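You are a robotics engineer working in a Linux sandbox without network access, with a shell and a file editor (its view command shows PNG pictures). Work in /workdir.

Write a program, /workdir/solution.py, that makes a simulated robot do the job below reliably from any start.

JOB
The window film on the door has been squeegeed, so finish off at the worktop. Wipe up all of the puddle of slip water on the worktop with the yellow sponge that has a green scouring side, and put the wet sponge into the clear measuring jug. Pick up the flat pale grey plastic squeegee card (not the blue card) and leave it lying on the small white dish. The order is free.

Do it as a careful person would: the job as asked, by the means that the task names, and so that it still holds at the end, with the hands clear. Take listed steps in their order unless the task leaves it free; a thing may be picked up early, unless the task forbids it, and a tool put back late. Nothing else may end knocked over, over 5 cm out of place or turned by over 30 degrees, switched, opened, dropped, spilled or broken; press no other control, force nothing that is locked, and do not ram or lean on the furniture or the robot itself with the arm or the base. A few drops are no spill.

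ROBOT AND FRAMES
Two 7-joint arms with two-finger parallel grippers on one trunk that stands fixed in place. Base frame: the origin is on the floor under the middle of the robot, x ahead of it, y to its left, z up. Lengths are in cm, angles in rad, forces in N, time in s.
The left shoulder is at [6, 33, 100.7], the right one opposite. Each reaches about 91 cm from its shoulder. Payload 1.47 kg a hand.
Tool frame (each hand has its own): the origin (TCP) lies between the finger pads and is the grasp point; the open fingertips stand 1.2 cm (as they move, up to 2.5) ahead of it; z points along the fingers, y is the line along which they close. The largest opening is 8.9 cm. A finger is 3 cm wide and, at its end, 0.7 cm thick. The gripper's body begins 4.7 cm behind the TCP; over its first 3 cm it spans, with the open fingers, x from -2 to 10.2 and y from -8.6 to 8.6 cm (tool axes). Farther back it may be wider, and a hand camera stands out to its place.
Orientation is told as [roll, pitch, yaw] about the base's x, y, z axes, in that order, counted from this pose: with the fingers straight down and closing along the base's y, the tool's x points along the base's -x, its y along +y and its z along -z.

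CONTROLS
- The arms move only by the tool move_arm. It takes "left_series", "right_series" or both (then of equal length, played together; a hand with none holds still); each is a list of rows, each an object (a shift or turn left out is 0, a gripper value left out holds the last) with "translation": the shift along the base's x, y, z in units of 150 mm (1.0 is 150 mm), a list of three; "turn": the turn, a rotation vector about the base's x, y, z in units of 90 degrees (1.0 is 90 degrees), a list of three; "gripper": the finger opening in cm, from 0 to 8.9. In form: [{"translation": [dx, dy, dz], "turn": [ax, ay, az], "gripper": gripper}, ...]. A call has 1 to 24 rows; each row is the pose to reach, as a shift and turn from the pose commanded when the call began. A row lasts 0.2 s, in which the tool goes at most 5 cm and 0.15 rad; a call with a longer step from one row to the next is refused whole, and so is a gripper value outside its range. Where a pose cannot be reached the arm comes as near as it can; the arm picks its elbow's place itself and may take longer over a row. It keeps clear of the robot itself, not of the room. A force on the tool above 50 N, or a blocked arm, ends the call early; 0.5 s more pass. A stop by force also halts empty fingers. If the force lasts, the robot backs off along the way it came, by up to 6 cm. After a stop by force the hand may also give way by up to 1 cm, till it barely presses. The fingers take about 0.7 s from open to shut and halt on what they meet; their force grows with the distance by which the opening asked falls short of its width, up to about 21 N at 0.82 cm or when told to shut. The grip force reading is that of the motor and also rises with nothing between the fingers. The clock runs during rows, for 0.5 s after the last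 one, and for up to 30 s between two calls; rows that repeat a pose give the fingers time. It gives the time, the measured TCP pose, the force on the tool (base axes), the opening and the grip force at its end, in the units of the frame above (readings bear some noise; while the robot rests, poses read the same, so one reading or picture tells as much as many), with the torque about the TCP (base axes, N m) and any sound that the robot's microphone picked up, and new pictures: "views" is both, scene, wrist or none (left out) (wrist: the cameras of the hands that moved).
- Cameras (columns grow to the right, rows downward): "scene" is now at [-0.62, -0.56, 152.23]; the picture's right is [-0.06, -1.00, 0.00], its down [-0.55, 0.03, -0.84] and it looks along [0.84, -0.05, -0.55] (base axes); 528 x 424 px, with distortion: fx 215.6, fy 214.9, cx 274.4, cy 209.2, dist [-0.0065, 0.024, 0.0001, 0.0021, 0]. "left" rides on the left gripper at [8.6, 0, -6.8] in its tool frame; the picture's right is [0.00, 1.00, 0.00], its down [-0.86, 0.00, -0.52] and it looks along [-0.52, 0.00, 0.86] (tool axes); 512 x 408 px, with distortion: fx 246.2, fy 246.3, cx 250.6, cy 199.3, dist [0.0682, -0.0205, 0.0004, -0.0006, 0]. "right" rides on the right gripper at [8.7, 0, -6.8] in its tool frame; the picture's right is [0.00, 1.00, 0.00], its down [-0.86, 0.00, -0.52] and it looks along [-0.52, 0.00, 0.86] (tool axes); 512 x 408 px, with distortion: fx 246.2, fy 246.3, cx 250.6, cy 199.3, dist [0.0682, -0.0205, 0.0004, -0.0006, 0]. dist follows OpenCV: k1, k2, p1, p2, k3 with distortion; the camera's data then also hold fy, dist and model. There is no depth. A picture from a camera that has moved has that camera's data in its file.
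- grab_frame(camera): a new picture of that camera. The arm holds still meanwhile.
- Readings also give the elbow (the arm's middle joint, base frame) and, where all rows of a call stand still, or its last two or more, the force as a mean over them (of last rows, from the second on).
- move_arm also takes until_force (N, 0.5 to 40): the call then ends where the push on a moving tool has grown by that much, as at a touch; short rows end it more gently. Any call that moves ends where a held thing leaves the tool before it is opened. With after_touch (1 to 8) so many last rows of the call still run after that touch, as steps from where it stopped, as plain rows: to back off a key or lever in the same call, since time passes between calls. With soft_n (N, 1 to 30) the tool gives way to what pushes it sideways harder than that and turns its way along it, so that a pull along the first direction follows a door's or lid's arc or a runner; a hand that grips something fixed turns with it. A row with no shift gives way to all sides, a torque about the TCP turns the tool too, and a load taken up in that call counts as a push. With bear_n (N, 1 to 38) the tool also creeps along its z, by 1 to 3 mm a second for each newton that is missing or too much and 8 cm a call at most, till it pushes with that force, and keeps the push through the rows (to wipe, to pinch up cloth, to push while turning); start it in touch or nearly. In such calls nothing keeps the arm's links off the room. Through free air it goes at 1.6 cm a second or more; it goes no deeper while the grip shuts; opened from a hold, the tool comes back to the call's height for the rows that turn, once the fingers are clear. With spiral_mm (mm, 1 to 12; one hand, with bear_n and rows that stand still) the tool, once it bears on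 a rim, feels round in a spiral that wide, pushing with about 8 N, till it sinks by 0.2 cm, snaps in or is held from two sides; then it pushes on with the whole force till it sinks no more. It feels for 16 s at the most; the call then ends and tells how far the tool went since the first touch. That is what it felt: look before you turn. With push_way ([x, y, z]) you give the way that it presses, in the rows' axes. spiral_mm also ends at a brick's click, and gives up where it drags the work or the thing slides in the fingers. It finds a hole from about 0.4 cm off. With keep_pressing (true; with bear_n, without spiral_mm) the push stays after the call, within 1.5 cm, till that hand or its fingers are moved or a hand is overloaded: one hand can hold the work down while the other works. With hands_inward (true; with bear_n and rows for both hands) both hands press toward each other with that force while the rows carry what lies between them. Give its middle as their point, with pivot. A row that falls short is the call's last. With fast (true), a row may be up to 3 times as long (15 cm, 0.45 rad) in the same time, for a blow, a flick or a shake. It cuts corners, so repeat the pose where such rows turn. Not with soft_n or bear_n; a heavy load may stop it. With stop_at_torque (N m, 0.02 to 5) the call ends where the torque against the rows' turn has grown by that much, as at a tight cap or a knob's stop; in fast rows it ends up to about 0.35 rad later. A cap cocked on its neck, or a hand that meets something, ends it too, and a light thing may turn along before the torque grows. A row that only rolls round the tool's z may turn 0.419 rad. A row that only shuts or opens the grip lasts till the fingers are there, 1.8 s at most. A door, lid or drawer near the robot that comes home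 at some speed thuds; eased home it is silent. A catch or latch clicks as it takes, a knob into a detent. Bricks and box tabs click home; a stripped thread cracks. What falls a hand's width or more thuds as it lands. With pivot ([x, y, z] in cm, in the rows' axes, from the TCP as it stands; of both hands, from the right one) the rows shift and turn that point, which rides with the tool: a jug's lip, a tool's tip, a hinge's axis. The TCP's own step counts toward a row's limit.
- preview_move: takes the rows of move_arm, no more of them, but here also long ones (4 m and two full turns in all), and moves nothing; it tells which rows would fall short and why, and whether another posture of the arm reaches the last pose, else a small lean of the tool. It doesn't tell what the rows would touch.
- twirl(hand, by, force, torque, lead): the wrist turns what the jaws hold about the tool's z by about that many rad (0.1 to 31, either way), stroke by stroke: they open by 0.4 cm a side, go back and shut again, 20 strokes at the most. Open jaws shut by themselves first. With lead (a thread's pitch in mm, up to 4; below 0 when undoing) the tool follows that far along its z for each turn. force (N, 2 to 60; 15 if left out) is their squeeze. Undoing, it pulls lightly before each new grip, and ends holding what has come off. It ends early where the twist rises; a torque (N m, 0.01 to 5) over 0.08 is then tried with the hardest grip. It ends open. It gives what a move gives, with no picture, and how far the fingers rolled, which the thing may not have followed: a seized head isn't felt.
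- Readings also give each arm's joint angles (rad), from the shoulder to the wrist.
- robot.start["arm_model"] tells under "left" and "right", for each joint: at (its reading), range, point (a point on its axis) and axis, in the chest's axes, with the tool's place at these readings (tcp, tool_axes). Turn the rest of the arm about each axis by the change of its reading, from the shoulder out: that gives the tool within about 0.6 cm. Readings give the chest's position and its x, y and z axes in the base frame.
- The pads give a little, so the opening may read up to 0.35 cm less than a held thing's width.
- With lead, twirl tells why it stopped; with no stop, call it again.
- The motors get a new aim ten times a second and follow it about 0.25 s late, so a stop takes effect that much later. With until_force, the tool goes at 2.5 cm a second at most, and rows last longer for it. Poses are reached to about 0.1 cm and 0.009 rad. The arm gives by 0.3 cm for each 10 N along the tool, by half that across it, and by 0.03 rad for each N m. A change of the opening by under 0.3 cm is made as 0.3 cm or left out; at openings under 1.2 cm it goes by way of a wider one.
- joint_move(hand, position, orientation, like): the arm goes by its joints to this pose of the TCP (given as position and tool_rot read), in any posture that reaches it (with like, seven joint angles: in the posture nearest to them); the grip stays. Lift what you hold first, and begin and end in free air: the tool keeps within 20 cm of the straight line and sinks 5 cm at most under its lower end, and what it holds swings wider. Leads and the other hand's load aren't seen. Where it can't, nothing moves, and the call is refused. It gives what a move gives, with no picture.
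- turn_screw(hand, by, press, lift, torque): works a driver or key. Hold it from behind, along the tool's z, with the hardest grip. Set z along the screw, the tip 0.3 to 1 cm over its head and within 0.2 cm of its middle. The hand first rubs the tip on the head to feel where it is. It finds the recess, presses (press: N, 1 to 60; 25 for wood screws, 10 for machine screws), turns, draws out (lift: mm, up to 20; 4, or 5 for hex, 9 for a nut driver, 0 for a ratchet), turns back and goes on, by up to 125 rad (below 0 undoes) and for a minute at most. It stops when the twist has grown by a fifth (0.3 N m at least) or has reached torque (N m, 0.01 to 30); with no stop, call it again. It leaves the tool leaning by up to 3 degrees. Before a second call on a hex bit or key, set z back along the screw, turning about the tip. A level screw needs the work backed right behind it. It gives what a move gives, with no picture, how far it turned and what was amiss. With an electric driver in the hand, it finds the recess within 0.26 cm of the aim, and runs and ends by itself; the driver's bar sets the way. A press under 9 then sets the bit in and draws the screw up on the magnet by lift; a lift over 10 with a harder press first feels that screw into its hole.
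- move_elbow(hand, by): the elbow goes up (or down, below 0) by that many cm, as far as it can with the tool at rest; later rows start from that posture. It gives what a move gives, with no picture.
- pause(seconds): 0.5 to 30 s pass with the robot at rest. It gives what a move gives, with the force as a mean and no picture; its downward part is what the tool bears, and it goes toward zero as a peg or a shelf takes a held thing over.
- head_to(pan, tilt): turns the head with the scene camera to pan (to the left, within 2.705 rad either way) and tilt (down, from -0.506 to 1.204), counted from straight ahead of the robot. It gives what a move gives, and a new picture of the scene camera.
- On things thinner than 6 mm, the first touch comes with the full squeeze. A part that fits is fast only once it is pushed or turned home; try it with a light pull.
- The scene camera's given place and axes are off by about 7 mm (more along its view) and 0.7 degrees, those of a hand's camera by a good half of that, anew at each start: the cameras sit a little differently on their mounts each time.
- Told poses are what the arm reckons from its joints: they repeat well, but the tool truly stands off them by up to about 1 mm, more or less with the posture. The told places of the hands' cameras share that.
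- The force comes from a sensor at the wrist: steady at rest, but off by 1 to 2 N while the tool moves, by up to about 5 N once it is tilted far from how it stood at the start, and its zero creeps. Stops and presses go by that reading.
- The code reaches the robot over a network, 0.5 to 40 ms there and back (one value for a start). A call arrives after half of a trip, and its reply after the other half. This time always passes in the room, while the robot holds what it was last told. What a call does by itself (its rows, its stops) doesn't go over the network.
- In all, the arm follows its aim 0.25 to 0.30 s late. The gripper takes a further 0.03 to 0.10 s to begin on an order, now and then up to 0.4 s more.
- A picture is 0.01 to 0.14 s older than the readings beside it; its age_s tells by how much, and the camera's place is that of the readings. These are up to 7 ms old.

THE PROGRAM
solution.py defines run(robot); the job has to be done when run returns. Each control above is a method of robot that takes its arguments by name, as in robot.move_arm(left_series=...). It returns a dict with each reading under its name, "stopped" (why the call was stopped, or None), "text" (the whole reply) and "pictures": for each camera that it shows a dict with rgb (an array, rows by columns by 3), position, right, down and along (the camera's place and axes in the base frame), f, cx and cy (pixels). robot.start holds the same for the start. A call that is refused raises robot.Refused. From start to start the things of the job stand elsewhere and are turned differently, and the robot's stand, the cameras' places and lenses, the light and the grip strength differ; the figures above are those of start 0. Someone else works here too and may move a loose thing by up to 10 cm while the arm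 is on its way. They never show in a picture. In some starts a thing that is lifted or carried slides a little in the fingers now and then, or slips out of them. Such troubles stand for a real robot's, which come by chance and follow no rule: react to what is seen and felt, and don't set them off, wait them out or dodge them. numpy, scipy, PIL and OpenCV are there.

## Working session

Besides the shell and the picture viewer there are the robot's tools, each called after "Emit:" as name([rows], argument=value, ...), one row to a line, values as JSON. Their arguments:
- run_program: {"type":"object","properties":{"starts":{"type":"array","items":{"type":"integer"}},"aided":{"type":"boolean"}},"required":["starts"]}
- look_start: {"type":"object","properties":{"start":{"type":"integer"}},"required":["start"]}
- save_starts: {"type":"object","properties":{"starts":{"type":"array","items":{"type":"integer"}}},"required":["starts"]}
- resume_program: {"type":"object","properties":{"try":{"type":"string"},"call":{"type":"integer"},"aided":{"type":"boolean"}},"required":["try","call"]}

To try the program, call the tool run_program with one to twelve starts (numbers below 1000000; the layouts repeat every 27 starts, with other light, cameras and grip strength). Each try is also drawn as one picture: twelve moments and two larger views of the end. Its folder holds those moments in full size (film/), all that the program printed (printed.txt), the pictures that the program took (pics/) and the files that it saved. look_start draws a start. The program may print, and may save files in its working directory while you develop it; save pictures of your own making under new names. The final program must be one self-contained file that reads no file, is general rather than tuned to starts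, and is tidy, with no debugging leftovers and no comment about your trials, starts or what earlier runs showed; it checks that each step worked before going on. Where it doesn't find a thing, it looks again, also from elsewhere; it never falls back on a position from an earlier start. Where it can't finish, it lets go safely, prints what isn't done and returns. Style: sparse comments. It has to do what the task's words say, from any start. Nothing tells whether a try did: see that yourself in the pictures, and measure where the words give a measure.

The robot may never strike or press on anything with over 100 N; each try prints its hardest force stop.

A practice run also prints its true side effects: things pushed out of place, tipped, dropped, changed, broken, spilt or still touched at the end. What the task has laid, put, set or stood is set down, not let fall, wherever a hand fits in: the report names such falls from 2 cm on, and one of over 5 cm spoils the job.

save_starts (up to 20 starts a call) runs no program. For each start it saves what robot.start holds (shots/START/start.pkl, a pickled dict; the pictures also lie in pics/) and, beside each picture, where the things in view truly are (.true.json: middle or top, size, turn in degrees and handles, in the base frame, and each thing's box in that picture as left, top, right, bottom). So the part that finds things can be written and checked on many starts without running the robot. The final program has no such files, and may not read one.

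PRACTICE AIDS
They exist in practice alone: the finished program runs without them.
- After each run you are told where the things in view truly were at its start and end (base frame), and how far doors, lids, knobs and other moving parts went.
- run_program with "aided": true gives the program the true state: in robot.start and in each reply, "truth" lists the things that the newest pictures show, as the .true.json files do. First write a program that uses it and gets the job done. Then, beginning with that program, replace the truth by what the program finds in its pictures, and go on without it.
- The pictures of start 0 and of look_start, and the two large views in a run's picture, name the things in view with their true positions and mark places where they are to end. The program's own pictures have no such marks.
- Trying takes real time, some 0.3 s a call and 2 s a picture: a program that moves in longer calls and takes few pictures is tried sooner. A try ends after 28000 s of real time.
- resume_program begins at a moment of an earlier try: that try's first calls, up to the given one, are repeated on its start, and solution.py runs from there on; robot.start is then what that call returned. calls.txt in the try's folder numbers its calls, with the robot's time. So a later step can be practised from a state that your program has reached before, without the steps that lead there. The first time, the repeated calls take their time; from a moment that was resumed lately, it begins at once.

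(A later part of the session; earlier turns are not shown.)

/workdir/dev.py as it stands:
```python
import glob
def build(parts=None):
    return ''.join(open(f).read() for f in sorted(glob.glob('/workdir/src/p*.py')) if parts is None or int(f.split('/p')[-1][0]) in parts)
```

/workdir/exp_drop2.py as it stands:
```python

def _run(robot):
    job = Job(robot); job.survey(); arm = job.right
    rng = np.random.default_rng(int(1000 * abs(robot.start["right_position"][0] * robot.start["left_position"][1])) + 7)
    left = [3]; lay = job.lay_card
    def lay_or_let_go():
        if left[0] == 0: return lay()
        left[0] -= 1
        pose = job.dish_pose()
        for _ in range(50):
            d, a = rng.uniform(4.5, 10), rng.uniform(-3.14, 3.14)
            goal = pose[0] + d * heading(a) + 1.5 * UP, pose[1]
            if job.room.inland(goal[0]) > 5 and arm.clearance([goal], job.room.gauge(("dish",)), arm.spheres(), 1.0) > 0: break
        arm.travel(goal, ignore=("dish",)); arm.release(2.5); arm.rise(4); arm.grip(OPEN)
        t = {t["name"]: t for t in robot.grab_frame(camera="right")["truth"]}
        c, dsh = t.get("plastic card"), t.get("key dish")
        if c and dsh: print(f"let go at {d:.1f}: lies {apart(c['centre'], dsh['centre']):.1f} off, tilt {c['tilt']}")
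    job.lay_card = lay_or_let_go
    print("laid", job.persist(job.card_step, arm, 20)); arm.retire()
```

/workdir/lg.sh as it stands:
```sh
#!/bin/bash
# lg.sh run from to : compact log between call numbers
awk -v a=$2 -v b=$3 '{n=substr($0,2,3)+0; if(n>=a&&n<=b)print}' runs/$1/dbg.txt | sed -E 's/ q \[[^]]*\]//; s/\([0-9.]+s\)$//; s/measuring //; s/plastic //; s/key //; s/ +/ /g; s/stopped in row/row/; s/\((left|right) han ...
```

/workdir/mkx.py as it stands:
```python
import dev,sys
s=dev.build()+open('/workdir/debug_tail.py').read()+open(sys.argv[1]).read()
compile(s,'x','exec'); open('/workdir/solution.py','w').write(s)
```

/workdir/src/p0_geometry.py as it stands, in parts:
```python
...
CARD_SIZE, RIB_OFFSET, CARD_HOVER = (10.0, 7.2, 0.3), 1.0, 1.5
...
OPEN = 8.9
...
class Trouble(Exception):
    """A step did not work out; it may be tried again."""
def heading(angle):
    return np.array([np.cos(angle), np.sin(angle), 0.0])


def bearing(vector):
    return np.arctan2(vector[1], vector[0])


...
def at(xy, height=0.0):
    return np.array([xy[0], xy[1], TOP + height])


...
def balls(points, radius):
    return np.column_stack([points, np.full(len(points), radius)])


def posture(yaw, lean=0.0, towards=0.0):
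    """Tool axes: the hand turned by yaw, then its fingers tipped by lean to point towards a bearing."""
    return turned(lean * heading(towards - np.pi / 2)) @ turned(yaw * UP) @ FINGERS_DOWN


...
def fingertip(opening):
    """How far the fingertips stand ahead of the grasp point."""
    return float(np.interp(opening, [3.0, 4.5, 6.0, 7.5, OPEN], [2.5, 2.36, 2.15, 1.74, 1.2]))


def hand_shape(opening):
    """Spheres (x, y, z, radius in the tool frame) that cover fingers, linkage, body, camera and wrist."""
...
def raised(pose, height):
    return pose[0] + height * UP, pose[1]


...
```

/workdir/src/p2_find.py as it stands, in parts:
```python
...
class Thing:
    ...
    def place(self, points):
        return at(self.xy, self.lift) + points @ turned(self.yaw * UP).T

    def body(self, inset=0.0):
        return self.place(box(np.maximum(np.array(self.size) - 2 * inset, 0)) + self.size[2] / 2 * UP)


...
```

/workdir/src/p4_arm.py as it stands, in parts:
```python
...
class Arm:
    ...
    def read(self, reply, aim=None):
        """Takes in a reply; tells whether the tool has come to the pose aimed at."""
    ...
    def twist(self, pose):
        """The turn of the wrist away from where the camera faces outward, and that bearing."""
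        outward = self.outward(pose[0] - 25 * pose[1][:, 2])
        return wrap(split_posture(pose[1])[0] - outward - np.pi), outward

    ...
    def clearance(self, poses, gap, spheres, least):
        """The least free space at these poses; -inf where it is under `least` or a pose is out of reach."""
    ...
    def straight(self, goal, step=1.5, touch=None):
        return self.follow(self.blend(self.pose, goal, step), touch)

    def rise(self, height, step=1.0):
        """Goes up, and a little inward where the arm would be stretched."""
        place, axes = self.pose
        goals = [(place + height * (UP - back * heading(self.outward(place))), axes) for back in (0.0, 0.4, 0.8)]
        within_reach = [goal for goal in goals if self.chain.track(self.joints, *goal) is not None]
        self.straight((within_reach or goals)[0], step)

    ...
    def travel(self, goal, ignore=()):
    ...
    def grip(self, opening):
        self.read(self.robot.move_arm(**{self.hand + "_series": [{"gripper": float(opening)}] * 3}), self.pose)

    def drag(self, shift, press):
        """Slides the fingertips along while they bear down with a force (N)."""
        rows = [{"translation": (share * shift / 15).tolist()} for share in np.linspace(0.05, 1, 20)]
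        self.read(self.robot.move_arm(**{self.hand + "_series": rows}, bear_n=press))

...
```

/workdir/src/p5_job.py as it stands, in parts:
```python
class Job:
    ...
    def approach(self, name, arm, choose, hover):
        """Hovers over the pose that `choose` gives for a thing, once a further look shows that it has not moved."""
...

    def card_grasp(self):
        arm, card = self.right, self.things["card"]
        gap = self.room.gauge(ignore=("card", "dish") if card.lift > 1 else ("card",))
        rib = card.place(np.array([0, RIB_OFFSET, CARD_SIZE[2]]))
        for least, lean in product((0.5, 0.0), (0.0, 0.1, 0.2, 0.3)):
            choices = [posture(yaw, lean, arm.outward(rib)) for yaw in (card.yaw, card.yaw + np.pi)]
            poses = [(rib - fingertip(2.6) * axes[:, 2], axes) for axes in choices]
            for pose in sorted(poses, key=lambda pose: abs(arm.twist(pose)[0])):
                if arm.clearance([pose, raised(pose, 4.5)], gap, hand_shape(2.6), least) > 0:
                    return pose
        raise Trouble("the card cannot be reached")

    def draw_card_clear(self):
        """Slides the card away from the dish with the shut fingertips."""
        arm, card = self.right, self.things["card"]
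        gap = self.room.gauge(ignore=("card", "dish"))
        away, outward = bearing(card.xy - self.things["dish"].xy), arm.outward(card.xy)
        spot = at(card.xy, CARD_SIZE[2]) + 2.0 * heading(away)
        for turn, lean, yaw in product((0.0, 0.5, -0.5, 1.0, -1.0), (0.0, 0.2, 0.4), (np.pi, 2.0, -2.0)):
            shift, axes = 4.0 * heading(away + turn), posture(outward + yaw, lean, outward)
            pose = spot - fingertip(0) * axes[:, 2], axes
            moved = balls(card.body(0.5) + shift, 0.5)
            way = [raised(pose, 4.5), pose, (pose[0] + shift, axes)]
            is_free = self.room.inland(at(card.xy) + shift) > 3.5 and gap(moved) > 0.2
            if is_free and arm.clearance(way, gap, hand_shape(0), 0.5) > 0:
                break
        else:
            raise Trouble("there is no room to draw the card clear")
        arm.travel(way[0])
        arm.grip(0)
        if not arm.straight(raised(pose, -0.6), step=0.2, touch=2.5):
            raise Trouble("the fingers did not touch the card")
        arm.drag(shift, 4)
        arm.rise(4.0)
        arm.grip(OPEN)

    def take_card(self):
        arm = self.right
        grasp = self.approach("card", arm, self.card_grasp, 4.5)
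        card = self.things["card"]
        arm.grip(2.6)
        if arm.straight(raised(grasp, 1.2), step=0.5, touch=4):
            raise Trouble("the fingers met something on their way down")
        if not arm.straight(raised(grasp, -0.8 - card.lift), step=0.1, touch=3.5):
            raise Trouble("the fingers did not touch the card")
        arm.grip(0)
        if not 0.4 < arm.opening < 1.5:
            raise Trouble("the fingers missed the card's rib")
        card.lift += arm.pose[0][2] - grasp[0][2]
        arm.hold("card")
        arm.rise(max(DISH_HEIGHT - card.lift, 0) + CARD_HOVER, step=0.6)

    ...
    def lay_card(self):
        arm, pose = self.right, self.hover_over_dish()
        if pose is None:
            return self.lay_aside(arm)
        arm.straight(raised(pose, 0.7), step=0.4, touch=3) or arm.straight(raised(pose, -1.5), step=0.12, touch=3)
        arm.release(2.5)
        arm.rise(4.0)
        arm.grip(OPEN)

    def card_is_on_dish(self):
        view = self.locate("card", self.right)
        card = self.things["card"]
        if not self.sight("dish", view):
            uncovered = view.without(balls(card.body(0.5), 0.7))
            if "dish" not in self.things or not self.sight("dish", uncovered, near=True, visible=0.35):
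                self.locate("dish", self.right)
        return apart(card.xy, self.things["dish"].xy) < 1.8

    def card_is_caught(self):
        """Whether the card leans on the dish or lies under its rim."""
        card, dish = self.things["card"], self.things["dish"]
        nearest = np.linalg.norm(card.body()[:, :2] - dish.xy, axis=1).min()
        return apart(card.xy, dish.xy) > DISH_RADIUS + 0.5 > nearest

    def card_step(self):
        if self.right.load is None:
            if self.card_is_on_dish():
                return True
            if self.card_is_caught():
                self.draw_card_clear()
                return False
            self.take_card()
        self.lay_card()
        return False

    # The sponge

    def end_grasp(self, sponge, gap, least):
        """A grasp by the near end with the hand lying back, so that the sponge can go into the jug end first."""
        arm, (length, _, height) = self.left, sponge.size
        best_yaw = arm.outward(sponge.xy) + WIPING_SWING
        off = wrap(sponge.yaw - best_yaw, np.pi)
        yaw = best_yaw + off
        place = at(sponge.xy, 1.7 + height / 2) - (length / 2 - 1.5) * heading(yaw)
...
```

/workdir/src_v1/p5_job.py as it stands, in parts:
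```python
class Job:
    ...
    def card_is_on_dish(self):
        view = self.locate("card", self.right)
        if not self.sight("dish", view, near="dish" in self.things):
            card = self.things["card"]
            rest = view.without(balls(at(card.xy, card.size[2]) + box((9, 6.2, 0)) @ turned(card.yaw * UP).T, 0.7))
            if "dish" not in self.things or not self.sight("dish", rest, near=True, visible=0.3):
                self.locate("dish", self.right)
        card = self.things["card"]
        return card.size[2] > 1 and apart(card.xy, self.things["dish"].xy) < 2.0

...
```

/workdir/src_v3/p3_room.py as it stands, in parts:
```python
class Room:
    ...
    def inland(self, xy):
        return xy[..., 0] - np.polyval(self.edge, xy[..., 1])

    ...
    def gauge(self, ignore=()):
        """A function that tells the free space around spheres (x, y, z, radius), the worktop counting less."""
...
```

Emit:
run_program(starts=[64,29,35], aided=true)

```text
start 64: the program ran to its end; ended at 301 s after 168 calls; force stops 0; side effects: sponge was laid on the spill, not wiped over it; picture: runs/028_start64/film.png
truly, at the start (base frame, cm): sponge middle [53.6, 5.4, 92.6]; measuring jug middle [59.7, 32.6, 98.2], turned -31.0 degrees; plastic card middle [57.5, -30.4, 91.3], turned -28.0 degrees; key dish middle [61.1, -46.7, 92.2], turned -5.0 degrees
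truly, at the end (base frame, cm): sponge middle [53.6, 5.4, 92.6]; measuring jug middle [59.7, 32.6, 98.2], turned -31.0 degrees; plastic card middle [57.6, -29.5, 91.3], turned -27.0 degrees; key dish middle [61.1, -46.7, 92.2], turned -5.0 degrees; door key middle [84.3, -26.8, 91.1], turned 30.0 degrees; tool drawer middle [71.6, -5.8, 76.0], slid to 0.0 (shut 0.0, open 42.0); pencil middle [81.0, -62.0, 91.4], turned 82.0 degrees; masking tape middle [100.0, -32.0, 92.2], turned 0.0 degrees; sprayer trigger middle [86.2, 43.6, 111.5], turned to -0.0 degrees (shut 0.0, open 22.0); microfibre cloth middle [91.3, -2.7, 91.1], its own corners [[78.5, -17.8, 91.2], [104.5, -15.8, 91.1], [103.1, 10.7, 91.1], [77.2, 8.7, 91.1]], 100% lying open; marker pen middle [88.0, -61.0, 91.9], turned 97.0 degrees
truly, parts that move: sprayer trigger turns from 0 (shut) to 22 (open) degrees: -0 at the start, -0 to -0 on the way, -0 at the end; tool drawer slides from 0 (shut) to 420 (open) mm: 0 at the start, 0 to 0 on the way, 0 at the end; tape drawer slides from 0 (shut) to 420 (open) mm: 0 at the start, 0 to 0 on the way, 0 at the end
r0 p0 once z93.81>93.83 held; r0.08 p0 once z93.93>94.08 POP; r-0.08 p0 once z93.79>93.82 held; r0 p0.1 once z93.92>93.95 held; r0 p-0.1 once z93.96>93.98 held; r0.08 p0.07 once z94.02>94.15 POP; r0 p0 twice z93.83>93.84 held; r0.08 p0 twice z93.94>94.05 POP; r-0.08 p0 twice z93.79>93.85 held; r0 p0.1 twice z93.93>93.95 held; r0.08 p0.07 twice z94.01>94.17 POP; r0 p0 once z93.81>93.84 held

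start 29: the program ran to its end; ended at 290 s after 166 calls; force stops 0; side effects: sponge was laid on the spill, not wiped over it; picture: runs/028_start29/film.png
truly, at the start (base frame, cm): sponge middle [64.5, 15.9, 92.6]; measuring jug middle [68.3, 40.5, 98.2], turned 156.0 degrees; plastic card middle [60.4, -17.6, 91.3], turned -177.0 degrees; key dish middle [63.0, -37.3, 92.2], turned -101.0 degrees
truly, at the end (base frame, cm): sponge middle [64.5, 15.9, 92.6]; measuring jug middle [68.3, 40.5, 98.2], turned 156.0 degrees; plastic card middle [60.8, -25.6, 91.3], turned -177.0 degrees; key dish middle [63.0, -37.3, 92.2], turned -101.0 degrees; tape measure middle [87.0, -41.0, 94.3], turned 70.0 degrees; door key middle [92.1, -26.8, 91.1], turned 30.0 degrees; tool drawer middle [76.6, -5.8, 76.0], slid to 0.0 (shut 0.0, open 42.0); microfibre cloth middle [96.3, -2.7, 91.1], its own corners [[83.5, -17.8, 91.2], [109.5, -15.8, 91.1], [108.1, 10.7, 91.1], [82.2, 8.7, 91.1]], 100% lying open
truly, parts that move: tool drawer slides from 0 (shut) to 420 (open) mm: 0 at the start, 0 to 0 on the way, 0 at the end; tape drawer slides from 0 (shut) to 420 (open) mm: 0 at the start, 0 to 0 on the way, 0 at the end
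r0 p0 once z93.84>93.85 held; r0.08 p0 once z93.83>93.87 held; r-0.08 p0 once z93.99>94.12 POP; r0 p0.1 once z93.98>93.99 held; r0 p-0.1 once z93.98>94.01 held; r0.08 p0.07 once z93.91>94.16 POP; r0 p0 twice z93.86>93.88 LOST 5s; r0.08 p0 twice z93.82>93.86 held; r-0.08 p0 twice z93.98>94.10 POP; r0 p0.1 twice z93.97>93.99 held; r0.08 p0.07 twice z93.92>94.21 POP; r0 p0 once z93.85>93.87 LOST 3s

start 35: the program ran to its end; ended at 296 s after 169 calls; force stops 0; side effects: sponge was laid on the spill, not wiped over it; picture: runs/028_start35/film.png
truly, at the start (base frame, cm): sponge middle [78.2, 29.2, 92.6]; measuring jug middle [59.7, 39.5, 98.2], turned 46.0 degrees; plastic card middle [54.7, -19.0, 91.3], turned 127.0 degrees; key dish middle [63.5, -45.5, 92.2], turned 60.0 degrees; rear ceiling lamp dimmer middle [41.9, 83.9, 115.2], turned to 189.0 degrees (shut 0.0, open 270.0); shelf lamp dimmer middle [45.4, 83.9, 115.2], turned to 0.0 degrees (shut 0.0, open 270.0); porch lamp dimmer middle [49.0, 83.9, 115.2], turned to 0.0 degrees (shut 0.0, open 270.0)
truly, at the end (base frame, cm): sponge middle [78.2, 29.2, 92.6]; measuring jug middle [59.7, 39.5, 98.2], turned 46.0 degrees; plastic card middle [53.3, -20.1, 91.3], turned 127.0 degrees; key dish middle [63.5, -45.5, 92.2], turned 60.0 degrees; tool drawer middle [71.6, -5.8, 76.0], slid to 0.0 (shut 0.0, open 42.0); door key middle [86.6, -26.8, 91.1], turned 30.0 degrees; tape measure middle [82.0, -41.0, 94.3], turned 70.0 degrees; microfibre cloth middle [91.3, -2.7, 91.1], its own corners [[78.5, -17.8, 91.2], [104.5, -15.8, 91.1], [103.1, 10.7, 91.1], [77.2, 8.7, 91.1]], 100% lying open; sprayer trigger middle [88.5, 43.6, 111.5], turned to -0.0 degrees (shut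 0.0, open 22.0)
truly, parts that move: rear ceiling lamp dimmer turns from 0 (shut) to 270 (open) degrees: 189 at the start, 189 to 189 on the way, 189 at the end; shelf lamp dimmer turns from 0 (shut) to 270 (open) degrees: 0 at the start, 0 to 0 on the way, 0 at the end; porch lamp dimmer turns from 0 (shut) to 270 (open) degrees: 0 at the start, 0 to 0 on the way, 0 at the end; sprayer trigger turns from 0 (shut) to 22 (open) degrees: -0 at the start, -0 to -0 on the way, -0 at the end; tool drawer slides from 0 (shut) to 420 (open) mm: 0 at the start, 0 to 0 on the way, 0 at the end; tape drawer slides from 0 (shut) to 420 (open) mm: 0 at the start, 0 to 0 on the way, 0 at the end
r0 p0 once z93.85>93.85 held; r0.08 p0 once z93.81>93.85 held; r-0.08 p0 once z93.96>94.12 POP; r0 p0.1 once z93.98>93.99 held; r0 p-0.1 once z93.96>93.99 held; r0.08 p0.07 once z93.89>93.93 LOST 1s; r0 p0 twice z93.85>93.86 held; r0.08 p0 twice z93.82>93.87 held; r-0.08 p0 twice z93.96>94.11 POP; r0 p0.1 twice z93.95>93.97 held; r0.08 p0.07 twice z93.91>94.15 POP; r0 p0 once z93.83>93.87 held
```

```bash
cd /workdir && cat > ed.py <<'E'
def sub(f,a,b):
    s=open(f).read(); assert s.count(a)==1,(f,a,s.count(a)); open(f,'w').write(s.replace(a,b))
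def cut(f,a,b,new):
    s=open(f).read(); i=s.index(a); j=s.index(b,i); open(f,'w').write(s[:i]+new+s[j:])
G,V,F,R,A,J=['/workdir/src/'+n for n in ('p0_geometry.py','p1_view.py','p2_find.py','p3_room.py','p4_arm.py','p5_job.py')]
E
python3 - <<'E'
from ed import *
cut(J,"    def card_grasp(","    def take_card(",'''    def card_grasp(self):
        """A grasp of the rib, or None. The hand may lean along the rib only, as both fingertips have to be down."""
        arm, card = self.right, self.things["card"]
        gap = self.room.gauge(ignore=("card", "dish") if card.lift > 1 else ("card",))
        rib = card.place(np.array([0, RIB_OFFSET, CARD_SIZE[2]]))
        for least, lean in product((0.5, 0.0), (0.0, 0.1, -0.1, 0.2, -0.2)):
            choices = [posture(yaw, lean, card.yaw) for yaw in (card.yaw, card.yaw + np.pi)]
            poses = [(rib - fingertip(2.6) * axes[:, 2], axes) for axes in choices]
            for pose in sorted(poses, key=lambda pose: abs(arm.twist(pose)[0])):
                if arm.clearance([pose, raised(pose, 4.5)], gap, hand_shape(2.6), least) > 0:
                    return pose
        return None

    def drawing_way(self, towards):
        """The pose in which the shut fingertips rest on the card, and a free shift roughly towards a bearing."""
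        arm, card = self.right, self.things["card"]
        gap, outward = self.room.gauge(ignore=("card",)), arm.outward(card.xy)
        spot = at(card.xy, CARD_SIZE[2]) + 2.0 * heading(towards)
        for turn, length in product((0.0, 0.5, -0.5, 1.0, -1.0, 1.4, -1.4), (5.0, 7.0)):
            shift = length * heading(towards + turn)
            end = replace(card, xy=card.xy + shift[:2], lift=0.0)
            if self.room.inland(end.xy) < 3.5 or gap(balls(end.body(0.5), 0.5)) < 0.5:
                continue
            for lean, yaw in product((0.0, 0.2, 0.4), (np.pi, 2.0, -2.0)):
                axes = posture(outward + yaw, lean, outward)
                pose = spot - fingertip(0) * axes[:, 2], axes
                if arm.clearance([raised(pose, 4.5), pose, (pose[0] + shift, axes)], gap, hand_shape(0), 0.0) > 0:
                    return pose, shift
        raise Trouble("there is no room to slide the card")

    def draw_card(self, towards):
        arm, (pose, shift) = self.right, self.drawing_way(towards)
        arm.travel(raised(pose, 4.5))
        arm.grip(0)
        if not arm.straight(raised(pose, -0.6), step=0.2, touch=2.5):
            raise Trouble("the fingers did not touch the card")
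        arm.drag(shift, 4)
        arm.rise(4.0)
        arm.grip(OPEN)

''')
sub(J,'''        grasp = self.approach("card", arm, self.card_grasp, 4.5)
        card = self.things["card"]
''','''        grasp = self.approach("card", arm, self.card_grasp, 4.5)
        if grasp is None:
            raise Trouble("the card cannot be reached")
        card = self.things["card"]
''')
sub(J,'''        arm.straight(raised(pose, 0.7), step=0.4, touch=3) or arm.straight(raised(pose, -1.5), step=0.12, touch=3)
''','''        arm.straight(raised(pose, 1.0))
        arm.straight(raised(pose, -1.5), step=0.12, touch=3)
''')
sub(J,'self.things["dish"].xy) < 1.8','self.things["dish"].xy) < 2.0')
cut(J,"    def card_step(","    # The sponge",'''    def card_step(self):
        arm = self.right
        if arm.load is None:
            if self.card_is_on_dish():
                return True
            card, dish = self.things["card"], self.things["dish"]
            if self.card_is_caught():
                self.draw_card(bearing(card.xy - dish.xy))
            elif self.card_grasp() is None:
                self.draw_card(arm.outward(card.xy) + np.pi)
            else:
                self.take_card()
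        if arm.load is not None:
            self.lay_card()
        return False

''')
sub('debug_tail.py','draw_card_clear','draw_card')
E
sed -i 's/+ 7)$/+ 11)/; s/left = \[3\]/left = [2]/' exp_drop2.py; python3 mkx.py exp_drop2.py
```

```text
(no output)
```

Emit:
run_program(starts=[38,58,66,32,31,27], aided=true)

```text
start 38: the program ran to its end; ended at 456 s after 179 calls; force stops 0; side effects: sponge was laid on the spill, not wiped over it; picture: runs/029_start38/film.png
truly, at the start (base frame, cm): sponge middle [60.6, 15.6, 92.6]; measuring jug middle [58.8, 41.4, 98.2], turned -23.0 degrees; plastic card middle [68.6, -35.8, 91.3], turned 13.0 degrees; key dish middle [67.7, -49.9, 92.2], turned 17.0 degrees
truly, at the end (base frame, cm): sponge middle [60.6, 15.6, 92.6]; measuring jug middle [58.8, 41.4, 98.2], turned -23.0 degrees; plastic card middle [65.3, -58.1, 92.6], turned -17.0 degrees; key dish middle [67.7, -49.9, 92.2], turned 16.0 degrees; sprayer trigger middle [78.8, 43.6, 111.5], turned to -0.0 degrees (shut 0.0, open 22.0); spray head middle [81.4, 44.6, 104.2], turned 20.0 degrees
truly, parts that move: sprayer trigger turns from 0 (shut) to 22 (open) degrees: -0 at the start, -0 to -0 on the way, -0 at the end; tool drawer slides from 0 (shut) to 420 (open) mm: 0 at the start, 0 to 0 on the way, 0 at the end
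let go at 5.8: lies 8.1 off, tilt 22
let go at 5.8: lies 8.5 off, tilt 21
laid False

start 58: the program ran to its end; ended at 186 s after 92 calls; force stops 0; side effects: sponge was laid on the spill, not wiped over it; picture: runs/029_start58/film.png
truly, at the start (base frame, cm): sponge middle [68.4, 15.8, 92.6]; measuring jug middle [71.6, 46.1, 98.2], turned -17.0 degrees; plastic card middle [57.2, -17.7, 91.3], turned 126.0 degrees; key dish middle [72.0, -43.4, 92.2], turned -79.0 degrees
truly, at the end (base frame, cm): sponge middle [68.4, 15.8, 92.6]; measuring jug middle [71.6, 46.1, 98.2], turned -17.0 degrees; plastic card middle [72.5, -43.1, 93.7], turned 117.0 degrees; key dish middle [72.1, -43.5, 92.2], turned -78.0 degrees
truly, parts that move: tool drawer slides from 0 (shut) to 420 (open) mm: 0 at the start, 0 to 0 on the way, 0 at the end
let go at 7.0: lies 7.4 off, tilt 17
let go at 8.4: lies 9.0 off, tilt 14
Trying again: the held thing slipped out.
laid True

start 66: the program ran to its end; ended at 138 s after 69 calls; force stops 0; side effects: sponge was laid on the spill, not wiped over it; picture: runs/029_start66/film.png
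truly, at the start (base frame, cm): sponge middle [54.8, 8.4, 92.6]; measuring jug middle [74.4, 23.3, 98.2], turned 114.0 degrees; plastic card middle [53.4, -2.2, 91.3], turned 12.0 degrees; key dish middle [57.6, -20.0, 92.2], turned 24.0 degrees
truly, at the end (base frame, cm): sponge middle [54.8, 8.4, 92.6]; measuring jug middle [74.4, 23.3, 98.2], turned 114.0 degrees; plastic card middle [57.4, -19.6, 93.7], turned -11.0 degrees; key dish middle [57.6, -20.0, 92.2], turned 24.0 degrees; sprayer trigger middle [82.2, 47.1, 111.5], turned to -0.0 degrees (shut 0.0, open 22.0); spray head middle [84.8, 48.1, 104.2], turned 20.0 degrees
truly, parts that move: sprayer trigger turns from 0 (shut) to 22 (open) degrees: -0 at the start, -0 to -0 on the way, -0 at the end; tool drawer slides from 0 (shut) to 420 (open) mm: 0 at the start, 0 to 0 on the way, 0 at the end; tape drawer slides from 0 (shut) to 420 (open) mm: 0 at the start, 0 to 0 on the way, 0 at the end
let go at 9.4: lies 10.1 off, tilt 20
Trying again: the held thing slipped out.
laid True

start 32: the program ran to its end; ended at 362 s after 162 calls; force stops 0; side effects: sponge was laid on the spill, not wiped over it; picture: runs/029_start32/film.png
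truly, at the start (base frame, cm): sponge middle [55.6, 9.8, 92.6]; measuring jug middle [59.6, 33.3, 98.2], turned -76.0 degrees; plastic card middle [57.9, -36.7, 91.3], turned -120.0 degrees; key dish middle [69.3, -54.0, 92.2], turned -164.0 degrees
truly, at the end (base frame, cm): sponge middle [55.6, 9.8, 92.6]; measuring jug middle [59.6, 33.3, 98.2], turned -76.0 degrees; plastic card middle [63.4, -68.9, 91.3], turned -117.0 degrees; key dish middle [69.3, -54.0, 92.2], turned -162.0 degrees; sprayer trigger middle [86.5, 38.6, 111.5], turned to -0.0 degrees (shut 0.0, open 22.0); spray head middle [89.1, 39.6, 104.2], turned 20.0 degrees
truly, parts that move: sprayer trigger turns from 0 (shut) to 22 (open) degrees: -0 at the start, -0 to -0 on the way, -0 at the end; tool drawer slides from 0 (shut) to 420 (open) mm: 0 at the start, 0 to 0 on the way, 0 at the end; tape drawer slides from 0 (shut) to 420 (open) mm: 0 at the start, 0 to 0 on the way, 0 at the end
let go at 6.2: lies 7.4 off, tilt 20
let go at 5.8: lies 7.3 off, tilt 20
Trying again: the card cannot be reached.
Trying again: the card cannot be reached.
Trying again: the card cannot be reached.
Trying again: the card cannot be reached.
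Trying again: the card cannot be reached.
Trying again: the card cannot be reached.
Trying again: the card cannot be reached.
Trying again: the card cannot be reached.
Trying again: the card cannot be reached.
Trying again: the card cannot be reached.
Trying again: the card cannot be reached.
Trying again: the card cannot be reached.
Trying again: the card cannot be reached.
Trying again: the card cannot be reached.
laid False

start 31: the program ran to its end; ended at 142 s after 70 calls; force stops 0; side effects: sponge was laid on the spill, not wiped over it; picture: runs/029_start31/film.png
truly, at the start (base frame, cm): sponge middle [68.4, 15.8, 92.6]; measuring jug middle [71.6, 46.1, 98.2], turned -17.0 degrees; plastic card middle [57.2, -17.7, 91.3], turned 126.0 degrees; key dish middle [72.0, -43.4, 92.2], turned -79.0 degrees
truly, at the end (base frame, cm): sponge middle [68.4, 15.8, 92.6]; measuring jug middle [71.6, 46.1, 98.2], turned -17.0 degrees; plastic card middle [71.9, -43.4, 93.7], turned 122.0 degrees; key dish middle [72.0, -43.4, 92.2], turned -78.0 degrees
truly, parts that move: tool drawer slides from 0 (shut) to 420 (open) mm: 0 at the start, 0 to 0 on the way, 0 at the end; tape drawer slides from 0 (shut) to 420 (open) mm: 0 at the start, 0 to 0 on the way, 0 at the end
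let go at 6.8: lies 7.5 off, tilt 18
let go at 8.4: lies 8.8 off, tilt 17
laid True

start 27: the program ran to its end; ended at 140 s after 70 calls; force stops 0; side effects: sponge was laid on the spill, not wiped over it; picture: runs/029_start27/film.png
truly, at the start (base frame, cm): sponge middle [77.9, 16.7, 92.6]; measuring jug middle [72.5, 47.3, 98.2], turned 169.0 degrees; plastic card middle [54.4, -33.2, 91.3], turned 51.0 degrees; key dish middle [70.9, -42.8, 92.2], turned -99.0 degrees; shelf lamp dimmer middle [45.4, 78.9, 115.2], turned to 0.0 degrees (shut 0.0, open 270.0); porch lamp dimmer middle [49.0, 78.9, 115.2], turned to 0.0 degrees (shut 0.0, open 270.0)
truly, at the end (base frame, cm): sponge middle [77.9, 16.7, 92.6]; measuring jug middle [72.5, 47.3, 98.2], turned 169.0 degrees; plastic card middle [70.8, -42.9, 93.7], turned 64.0 degrees; key dish middle [70.9, -42.8, 92.2], turned -99.0 degrees; sprayer trigger middle [85.5, 38.6, 111.5], turned to -0.0 degrees (shut 0.0, open 22.0); spray head middle [88.1, 39.6, 104.2], turned 20.0 degrees
truly, parts that move: shelf lamp dimmer turns from 0 (shut) to 270 (open) degrees: 0 at the start, 0 to 0 on the way, 0 at the end; porch lamp dimmer turns from 0 (shut) to 270 (open) degrees: 0 at the start, 0 to 0 on the way, 0 at the end; sprayer trigger turns from 0 (shut) to 22 (open) degrees: -0 at the start, -0 to -0 on the way, -0 at the end; tool drawer slides from 0 (shut) to 420 (open) mm: 0 at the start, 0 to 0 on the way, 0 at the end
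let go at 5.9: lies 7.6 off, tilt 18
let go at 8.6: lies 9.2 off, tilt 16
laid True
```

```bash
cd /workdir && ./lg.sh 029_start38 36 82 "zzz" | grep -E " pic |draw_card|card_grasp|Thing|touch| 20 \[" | sed -E 's/sponge\[[^]]*\] //; s/jug\[[^]]*\] //; s/Thing//; s/right //; s/, / /g' | cut -c1-100; echo; ./lg.sh 029_start32 60 100 "zzz" | grep -E " pic |draw_card|card_grasp|Thing|touch| 20 \[" | sed -E 's/sponge\[[^]]*\] //; s/jug\[[^]]*\] //; s/Thing//; s/right //; s/, / /g' | cut -c1-100
```

```text
37 pic card[68.7 -41.4 92.6] dish[67.7 -49.9 92.2]
37 card 0.85 -> ([ 68.7 -41.5] 2 h0.3+0.0 s0.79) 
37 dish 0.85 -> ([ 67.5 -50.2] 0 h2.3+0.0 s0.89) 
40 23 [68.99 -39.45 94.38] F [0.3 0.3 1.0] o 0.0 20.4 row 22 : touch
41 20 [69.65 -34.63 93.4] F [-0.1 -2.6 4.7] o 0.0 20.4 
43 draw_card 1.433730152484709 -> None 
45 pic card[68.7 -41.3 92.6] dish[67.7 -49.9 92.2]
45 card 0.85 -> ([ 68.7 -41.5] 2 h0.3+0.0 s0.79) 
45 dish 0.85 -> ([ 67.4 -50.2] 0 h2.3+0.0 s0.89) 
48 23 [68.97 -39.43 94.39] F [-0.3 0.3 1.0] o 0.0 19.0 row 22 : touch
49 20 [69.71 -34.54 93.42] F [-0.2 -2.5 4.7] o 0.0 19.3 
51 draw_card 1.4224684926731308 -> None 
53 pic card[68.8 -41.3 92.5] dish[67.7 -49.9 92.2]
53 card 0.85 -> ([ 68.8 -41.5] 2 h0.3+0.0 s0.80) 
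53 dish 0.85 -> ([ 67.5 -50.2] 0 h2.3+0.0 s0.91) 
56 23 [69.14 -39.41 94.74] F [0.1 0.1 0.2] o 0.0 20.5 row 19 : touch
57 20 [69.85 -34.59 93.42] F [0.1 -2.7 4.7] o 0.0 20.5 
59 draw_card 1.4224684926731308 -> None 
61 pic card[68.8 -41.3 92.5] dish[67.7 -49.9 92.2]
61 card 0.85 -> ([ 68.8 -41.5] 2 h0.3+0.0 s0.80) 
61 dish 0.85 -> ([ 67.5 -50.2] 0 h2.3+0.0 s0.91) 
64 23 [69.12 -39.46 94.8] F [0.1 0.3 0.5] o 0.0 17.2 row 19 : touch
65 20 [69.8 -34.49 93.41] F [-0.1 -2.1 3.6] o 0.0 17.1 
67 draw_card 1.4224684926731308 -> None 
69 pic card[68.8 -41.2 92.5] dish[67.7 -49.9 92.2]
69 card 0.85 -> ([ 68.8 -41.4] 2 h0.3+0.0 s0.79) 
69 dish 0.85 -> ([ 67.5 -50.2] 0 h2.3+0.0 s0.91) 
72 23 [69.09 -39.42 94.41] F [0.5 0.5 0.8] o 0.0 20.5 row 21 : touch
73 20 [69.8 -34.46 93.4] F [-0.3 -1.8 3.7] o 0.0 20.3 
75 draw_card 1.4241298329977026 -> None 
77 pic card[68.9 -41.3 92.5] dish[67.7 -49.9 92.2]
77 card 0.85 -> ([ 68.9 -41.4] 0 h0.3+0.0 s0.79) 
77 dish 0.85 -> ([ 67.5 -50.2] 0 h2.3+0.0 s0.92) 
80 23 [69.29 -39.41 94.69] F [0.2 0.1 0.2] o 0.0 18.2 row 21 : touch
81 20 [69.99 -34.59 93.41] F [0.3 -2.3 4.3] o 0.0 18.0 

60 pic card[65.3 -64.2 91.3] dish[69.3 -54.0 92.2]
60 card 0.85 -> ([ 65. -64.] 243 h0.3+0.0 s0.94) 
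60 dish 0.85 -> ([ 69.1 -53.8] 0 h2.3+0.0 s0.99) 
63 23 [64.23 -65.82 94.04] F [-0.4 0.2 0.6] o 0.0 22.7 row 22 : touch
64 20 [62.42 -70.54 94.04] F [0.4 0.7 4.1] o 0.0 21.4 
66 draw_card -1.952991891489813 -> None 
68 pic card[63.4 -68.9 91.3] dish[69.3 -54.0 92.2]
68 card 0.85 -> ([ 63.2 -68.6] 243 h0.3+0.0 s0.94) 
68 dish 0.85 -> ([ 69.2 -53.8] 0 h2.3+0.0 s0.99) 
68 card_grasp -> [ 64.3 -68.6 93.8] yaw63 lean11>243 
68 card_grasp -> [ 64.3 -68.6 93.8] yaw63 lean11>243 
70 pic card[63.4 -68.9 91.3] dish[69.3 -54.0 92.2]
70 card 0.7 -> ([ 63.4 -68.8] 243 h0.3+0.0 s0.95) 
70 card_grasp -> None 
70 card_grasp -> None 
74 pic card[63.4 -68.9 91.3] dish[69.3 -54.0 92.2]
74 card 0.85 -> ([ 63.1 -68.6] 243 h0.3+0.0 s0.94) 
74 dish 0.85 -> ([ 69.1 -53.8] 0 h2.3+0.0 s0.99) 
74 card_grasp -> [ 64.2 -68.6 93.8] yaw63 lean11>243 
74 card_grasp -> [ 64.2 -68.6 93.8] yaw63 lean11>243 
76 pic card[63.4 -68.9 91.3] dish[69.3 -54.0 92.2]
76 card 0.7 -> ([ 63.4 -68.9] 243 h0.3+0.0 s0.94) 
76 card_grasp -> None 
76 card_grasp -> None 
81 pic card[63.4 -68.9 91.3] dish[69.3 -54.0 92.2]
81 card 0.85 -> ([ 63.1 -68.6] 243 h0.3+0.0 s0.94) 
81 dish 0.85 -> ([ 69.2 -53.8] 0 h2.3+0.0 s0.99) 
81 card_grasp -> [ 64.2 -68.6 93.8] yaw63 lean11>243 
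81 card_grasp -> [ 64.2 -68.6 93.8] yaw63 lean11>243 
83 pic card[63.4 -68.9 91.3] dish[69.3 -54.0 92.2]
83 card 0.7 -> ([ 63.4 -68.8] 243 h0.3+0.0 s0.95) 
83 card_grasp -> None 
83 card_grasp -> None 
87 pic card[63.4 -68.9 91.3] dish[69.3 -54.0 92.2]
87 card 0.85 -> ([ 63.1 -68.6] 243 h0.3+0.0 s0.94) 
87 dish 0.85 -> ([ 69.2 -53.8] 0 h2.3+0.0 s0.99) 
87 card_grasp -> [ 64.2 -68.6 93.8] yaw63 lean11>243 
87 card_grasp -> [ 64.2 -68.6 93.8] yaw63 lean11>243 
89 pic card[63.4 -68.9 91.3] dish[69.3 -54.0 92.2]
89 card 0.7 -> ([ 63.4 -68.9] 243 h0.3+0.0 s0.94) 
89 card_grasp -> None 
89 card_grasp -> None 
94 pic card[63.4 -68.9 91.3] dish[69.3 -54.0 92.2]
94 card 0.85 -> ([ 63.1 -68.6] 243 h0.3+0.0 s0.94) 
94 dish 0.85 -> ([ 69.1 -53.8] 0 h2.3+0.0 s0.99) 
94 card_grasp -> [ 64.2 -68.6 93.8] yaw63 lean11>243 
94 card_grasp -> [ 64.2 -68.6 93.8] yaw63 lean11>243 
96 pic card[63.4 -68.9 91.3] dish[69.3 -54.0 92.2]
96 card 0.7 -> ([ 63.5 -68.8] 243 h0.3+0.0 s0.95) 
96 card_grasp -> None 
96 card_grasp -> None 
100 pic card[63.4 -68.9 91.3] dish[69.3 -54.0 92.2]
100 card 0.85 -> ([ 63.1 -68.6] 243 h0.3+0.0 s0.94) 
100 dish 0.85 -> ([ 69.1 -53.8] 0 h2.3+0.0 s0.99) 
100 card_grasp -> [ 64.2 -68.6 93.8] yaw63 lean11>243 
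100 card_grasp -> [ 64.2 -68.6 93.8] yaw63 lean11>243 
```

```bash
cd /workdir && python3 - <<'E'
from ed import *
cut(J,"    def drawing_way(","    def draw_card(",'''    def drawing_way(self, towards):
        """The pose in which the shut fingertips rest on the card, and a free shift roughly towards a bearing."""
        arm, card = self.right, self.things["card"]
        gap, outward = self.room.gauge(ignore=("card",)), arm.outward(card.xy)
        yaws = sorted((towards + np.pi / 2, towards - np.pi / 2), key=lambda yaw: np.cos(yaw - outward))
        for turn, length in product((0.0, 0.5, -0.5, 1.0, -1.0, 1.4, -1.4), (3.0, 5.0, 7.0)):
            shift = length * heading(towards + turn)
            end = replace(card, xy=card.xy + shift[:2], lift=0.0)
            if self.room.inland(end.xy) < 3.5 or gap(balls(end.body(0.5), 0.5)) < 1.2:
                continue
            for ahead, lean, yaw in product((-0.5, 0.5, 1.5, 2.5), (0.0, 0.2, 0.4), yaws):
                axes = posture(yaw, lean, outward)
                pose = at(card.xy, CARD_SIZE[2]) + ahead * heading(towards) - fingertip(0) * axes[:, 2], axes
                if arm.clearance([raised(pose, 4.5), pose, (pose[0] + shift, axes)], gap, hand_shape(0), 0.3) > 0:
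                    return pose, shift
        raise Trouble("there is no room to slide the card")

''')
sub(J,'''    def take_card(self):
        arm = self.right
        grasp = self.approach("card", arm, self.card_grasp, 4.5)
        if grasp is None:
            raise Trouble("the card cannot be reached")
        card = self.things["card"]
''','''    def take_card(self, grasp):
        arm, card = self.right, self.things["card"]
''')
cut(J,"    def card_step(","    # The sponge",'''    def fetch_card(self):
        """Picks the card up, or slides it towards a place where that can be done."""
        arm, card = self.right, self.things["card"]
        if self.card_is_caught():
            return self.draw_card(bearing(card.xy - self.things["dish"].xy))
        grasp = self.approach("card", arm, self.card_grasp, 4.5)
        if grasp is None:
            return self.draw_card(arm.outward(card.xy) + np.pi)
        return self.take_card(grasp)

    def card_step(self):
        if self.right.load is None:
            if self.card_is_on_dish():
                return True
            self.fetch_card()
        if self.right.load is not None:
            self.lay_card()
        return False

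''')
E
python3 mkx.py exp_drop2.py
```

```text
(no output)
```

Emit:
run_program(starts=[38,32,33,35,37,40], aided=true)

```text
start 38: the program ran to its end; ended at 137 s after 70 calls; force stops 0; side effects: sponge was laid on the spill, not wiped over it; picture: runs/030_start38/film.png
truly, at the start (base frame, cm): sponge middle [60.6, 15.6, 92.6]; measuring jug middle [58.8, 41.4, 98.2], turned -23.0 degrees; plastic card middle [68.6, -35.8, 91.3], turned 13.0 degrees; key dish middle [67.7, -49.9, 92.2], turned 17.0 degrees
truly, at the end (base frame, cm): sponge middle [60.6, 15.6, 92.6]; measuring jug middle [58.8, 41.4, 98.2], turned -23.0 degrees; plastic card middle [67.5, -49.8, 93.7], turned -10.0 degrees; key dish middle [67.7, -49.9, 92.2], turned 17.0 degrees; sprayer trigger middle [78.8, 43.6, 111.5], turned to -0.0 degrees (shut 0.0, open 22.0); spray head middle [81.4, 44.6, 104.2], turned 20.0 degrees
truly, parts that move: sprayer trigger turns from 0 (shut) to 22 (open) degrees: -0 at the start, -0 to -0 on the way, -0 at the end; tool drawer slides from 0 (shut) to 420 (open) mm: 0 at the start, 0 to 0 on the way, 0 at the end
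let go at 5.8: lies 7.4 off, tilt 25
let go at 5.8: lies 8.4 off, tilt 21
laid True

start 32: the program ran to its end; ended at 167 s after 78 calls; force stops 0; side effects: sponge was laid on the spill, not wiped over it; picture: runs/030_start32/film.png
truly, at the start (base frame, cm): sponge middle [55.6, 9.8, 92.6]; measuring jug middle [59.6, 33.3, 98.2], turned -76.0 degrees; plastic card middle [57.9, -36.7, 91.3], turned -120.0 degrees; key dish middle [69.3, -54.0, 92.2], turned -164.0 degrees
truly, at the end (base frame, cm): sponge middle [55.6, 9.8, 92.6]; measuring jug middle [59.6, 33.3, 98.2], turned -76.0 degrees; plastic card middle [64.6, -57.1, 93.7], turned -118.0 degrees; key dish middle [64.4, -57.2, 92.2], turned -163.0 degrees; sprayer trigger middle [86.5, 38.6, 111.5], turned to -0.0 degrees (shut 0.0, open 22.0); spray head middle [89.1, 39.6, 104.2], turned 20.0 degrees
truly, parts that move: sprayer trigger turns from 0 (shut) to 22 (open) degrees: -0 at the start, -0 to -0 on the way, -0 at the end; tool drawer slides from 0 (shut) to 420 (open) mm: 0 at the start, 0 to 0 on the way, 0 at the end
let go at 6.2: lies 7.6 off, tilt 20
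let go at 5.8: lies 7.4 off, tilt 20
laid True

start 33: the program ran to its end; ended at 137 s after 70 calls; force stops 0; side effects: sponge was laid on the spill, not wiped over it; picture: runs/030_start33/film.png
truly, at the start (base frame, cm): sponge middle [69.6, 9.4, 92.6]; measuring jug middle [81.3, 46.7, 98.2], turned -104.0 degrees; plastic card middle [60.6, -36.9, 91.3], turned 171.0 degrees; key dish middle [68.5, -23.0, 92.2], turned -45.0 degrees
truly, at the end (base frame, cm): sponge middle [69.6, 9.4, 92.6]; measuring jug middle [81.3, 46.7, 98.2], turned -104.0 degrees; plastic card middle [60.3, -25.3, 93.7], turned 176.0 degrees; key dish middle [60.5, -25.2, 92.2], turned -44.0 degrees
truly, parts that move: tool drawer slides from 0 (shut) to 420 (open) mm: 0 at the start, 0 to 0 on the way, 0 at the end; tape drawer slides from 0 (shut) to 420 (open) mm: 0 at the start, 0 to 0 on the way, 0 at the end
let go at 8.3: lies 8.8 off, tilt 19
let go at 7.4: lies 8.0 off, tilt 22
laid True

start 35: the program ran to its end; ended at 118 s after 62 calls; force stops 0; side effects: sponge was laid on the spill, not wiped over it; picture: runs/030_start35/film.png
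truly, at the start (base frame, cm): sponge middle [78.2, 29.2, 92.6]; measuring jug middle [59.7, 39.5, 98.2], turned 46.0 degrees; plastic card middle [54.7, -19.0, 91.3], turned 127.0 degrees; key dish middle [63.5, -45.5, 92.2], turned 60.0 degrees; rear ceiling lamp dimmer middle [41.9, 83.9, 115.2], turned to 189.0 degrees (shut 0.0, open 270.0); shelf lamp dimmer middle [45.4, 83.9, 115.2], turned to 0.0 degrees (shut 0.0, open 270.0); porch lamp dimmer middle [49.0, 83.9, 115.2], turned to 0.0 degrees (shut 0.0, open 270.0)
truly, at the end (base frame, cm): sponge middle [78.2, 29.2, 92.6]; measuring jug middle [59.7, 39.5, 98.2], turned 46.0 degrees; plastic card middle [63.4, -45.6, 93.7], turned 141.0 degrees; key dish middle [63.5, -45.5, 92.2], turned 61.0 degrees; sprayer trigger middle [88.5, 43.6, 111.5], turned to -0.0 degrees (shut 0.0, open 22.0)
truly, parts that move: rear ceiling lamp dimmer turns from 0 (shut) to 270 (open) degrees: 189 at the start, 189 to 189 on the way, 189 at the end; shelf lamp dimmer turns from 0 (shut) to 270 (open) degrees: 0 at the start, 0 to 0 on the way, 0 at the end; porch lamp dimmer turns from 0 (shut) to 270 (open) degrees: 0 at the start, 0 to 0 on the way, 0 at the end; sprayer trigger turns from 0 (shut) to 22 (open) degrees: -0 at the start, -0 to -0 on the way, -0 at the end; tool drawer slides from 0 (shut) to 420 (open) mm: 0 at the start, 0 to 0 on the way, 0 at the end; tape drawer slides from 0 (shut) to 420 (open) mm: 0 at the start, 0 to 0 on the way, 0 at the end
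let go at 4.7: lies 4.6 off, tilt 0
let go at 8.6: lies 9.3 off, tilt 20
laid True

start 37: the program ran to its end; ended at 137 s after 70 calls; force stops 0; side effects: sponge was laid on the spill, not wiped over it; picture: runs/030_start37/film.png
truly, at the start (base frame, cm): sponge middle [53.6, 5.4, 92.6]; measuring jug middle [59.7, 32.6, 98.2], turned -31.0 degrees; plastic card middle [57.5, -30.4, 91.3], turned -28.0 degrees; key dish middle [61.1, -46.7, 92.2], turned -5.0 degrees
truly, at the end (base frame, cm): sponge middle [53.6, 5.4, 92.6]; measuring jug middle [59.7, 32.6, 98.2], turned -31.0 degrees; plastic card middle [60.9, -46.9, 93.7], turned -3.0 degrees; key dish middle [61.1, -46.7, 92.2], turned -5.0 degrees; sprayer trigger middle [86.2, 43.6, 111.5], turned to -0.0 degrees (shut 0.0, open 22.0)
truly, parts that move: sprayer trigger turns from 0 (shut) to 22 (open) degrees: -0 at the start, -0 to -0 on the way, -0 at the end; tool drawer slides from 0 (shut) to 420 (open) mm: 0 at the start, 0 to 0 on the way, 0 at the end
let go at 9.4: lies 10.0 off, tilt 13
let go at 5.9: lies 7.9 off, tilt 23
laid True

start 40: the program ran to its end; ended at 162 s after 78 calls; force stops 0; side effects: sponge was laid on the spill, not wiped over it; picture: runs/030_start40/film.png
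truly, at the start (base frame, cm): sponge middle [66.3, 27.6, 92.6]; measuring jug middle [65.7, 52.4, 98.2], turned 37.0 degrees; plastic card middle [52.7, 7.2, 91.3], turned 32.0 degrees; key dish middle [68.3, -26.1, 92.2], turned 38.0 degrees
truly, at the end (base frame, cm): sponge middle [66.3, 27.6, 92.6]; measuring jug middle [65.7, 52.4, 98.2], turned 37.0 degrees; plastic card middle [68.1, -26.0, 93.7], turned 21.0 degrees; key dish middle [68.3, -26.1, 92.2], turned 38.0 degrees; sprayer trigger middle [82.2, 52.2, 111.5], turned to -0.0 degrees (shut 0.0, open 22.0)
truly, parts that move: sprayer trigger turns from 0 (shut) to 22 (open) degrees: -0 at the start, -0 to -0 on the way, -0 at the end; tool drawer slides from 0 (shut) to 420 (open) mm: 0 at the start, 0 to 0 on the way, 0 at the end; tape drawer slides from 0 (shut) to 420 (open) mm: 0 at the start, 0 to 0 on the way, 0 at the end
let go at 5.5: lies 7.1 off, tilt 22
let go at 5.0: lies 8.2 off, tilt 22
laid True
```

```bash
cd /workdir && for s in 32 33; do ./lg.sh 030_start$s 4 100 "zzz" | grep -E " pic |draw_card|take_card|rim" | sed -E 's/sponge\[[^]]*\] //; s/jug\[[^]]*\] //; s/Thing//; s/right //; s/, / /g' | cut -c1-70 | head -14; echo; done
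```

```text
4 pic card[57.9 -36.7 91.3] dish[69.3 -54.0 92.2]
6 pic card[57.9 -36.7 91.3] dish[69.3 -54.0 92.2]
8 pic card[57.9 -36.7 91.3] dish[69.3 -54.0 92.2]
14 take_card [ 58.7 -37.2 93.8] yaw-120 lean0>90 -> None 
19 pic card[71.2 -46.6 93.0] dish[69.3 -54.0 92.2]
21 pic card[71.2 -46.6 93.0] dish[69.3 -54.0 92.2]
27 draw_card 1.2870022175865687 -> None 
29 pic card[72.1 -43.4 91.3] dish[69.3 -54.0 92.2]
35 draw_card 1.314853190790214 -> None 
37 pic card[72.8 -40.5 91.3] dish[64.4 -57.4 92.2]
39 pic card[72.8 -40.5 91.3] dish[64.4 -57.4 92.2]
45 take_card [ 73.6 -41.2 93.8] yaw-113 lean6>67 -> None 
50 pic card[61.5 -64.2 93.0] dish[64.4 -57.4 92.2]
52 pic card[61.5 -64.2 93.0] dish[64.4 -57.4 92.2]

4 pic card[60.6 -36.9 91.3] dish[68.5 -23.0 92.2]
6 pic card[60.6 -36.9 91.3] dish[68.5 -23.0 92.2]
8 pic card[60.6 -36.9 91.3] dish[68.5 -23.0 92.2]
14 take_card [ 60.6 -37.8 93.8] yaw172 lean0>90 -> None 
19 pic card[66.1 -14.5 92.6] dish[68.5 -23.0 92.2]
21 pic card[66.1 -14.5 92.6] dish[68.5 -23.0 92.2]
27 draw_card 1.8399638195805972 -> None 
29 pic card[65.4 -12.5 91.3] dish[60.5 -25.2 92.2]
31 pic card[65.4 -12.5 91.3] dish[60.5 -25.2 92.2]
37 take_card [ 65.5 -13.4 93.8] yaw180 lean0>90 -> None 
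42 pic card[62.0 -17.3 92.7] dish[60.5 -25.2 92.2]
44 pic card[62.0 -17.3 92.7] dish[60.5 -25.2 92.2]
50 draw_card 1.3614109338414015 -> None 
52 pic card[62.4 -15.1 91.3] dish[60.5 -25.2 92.2]
```

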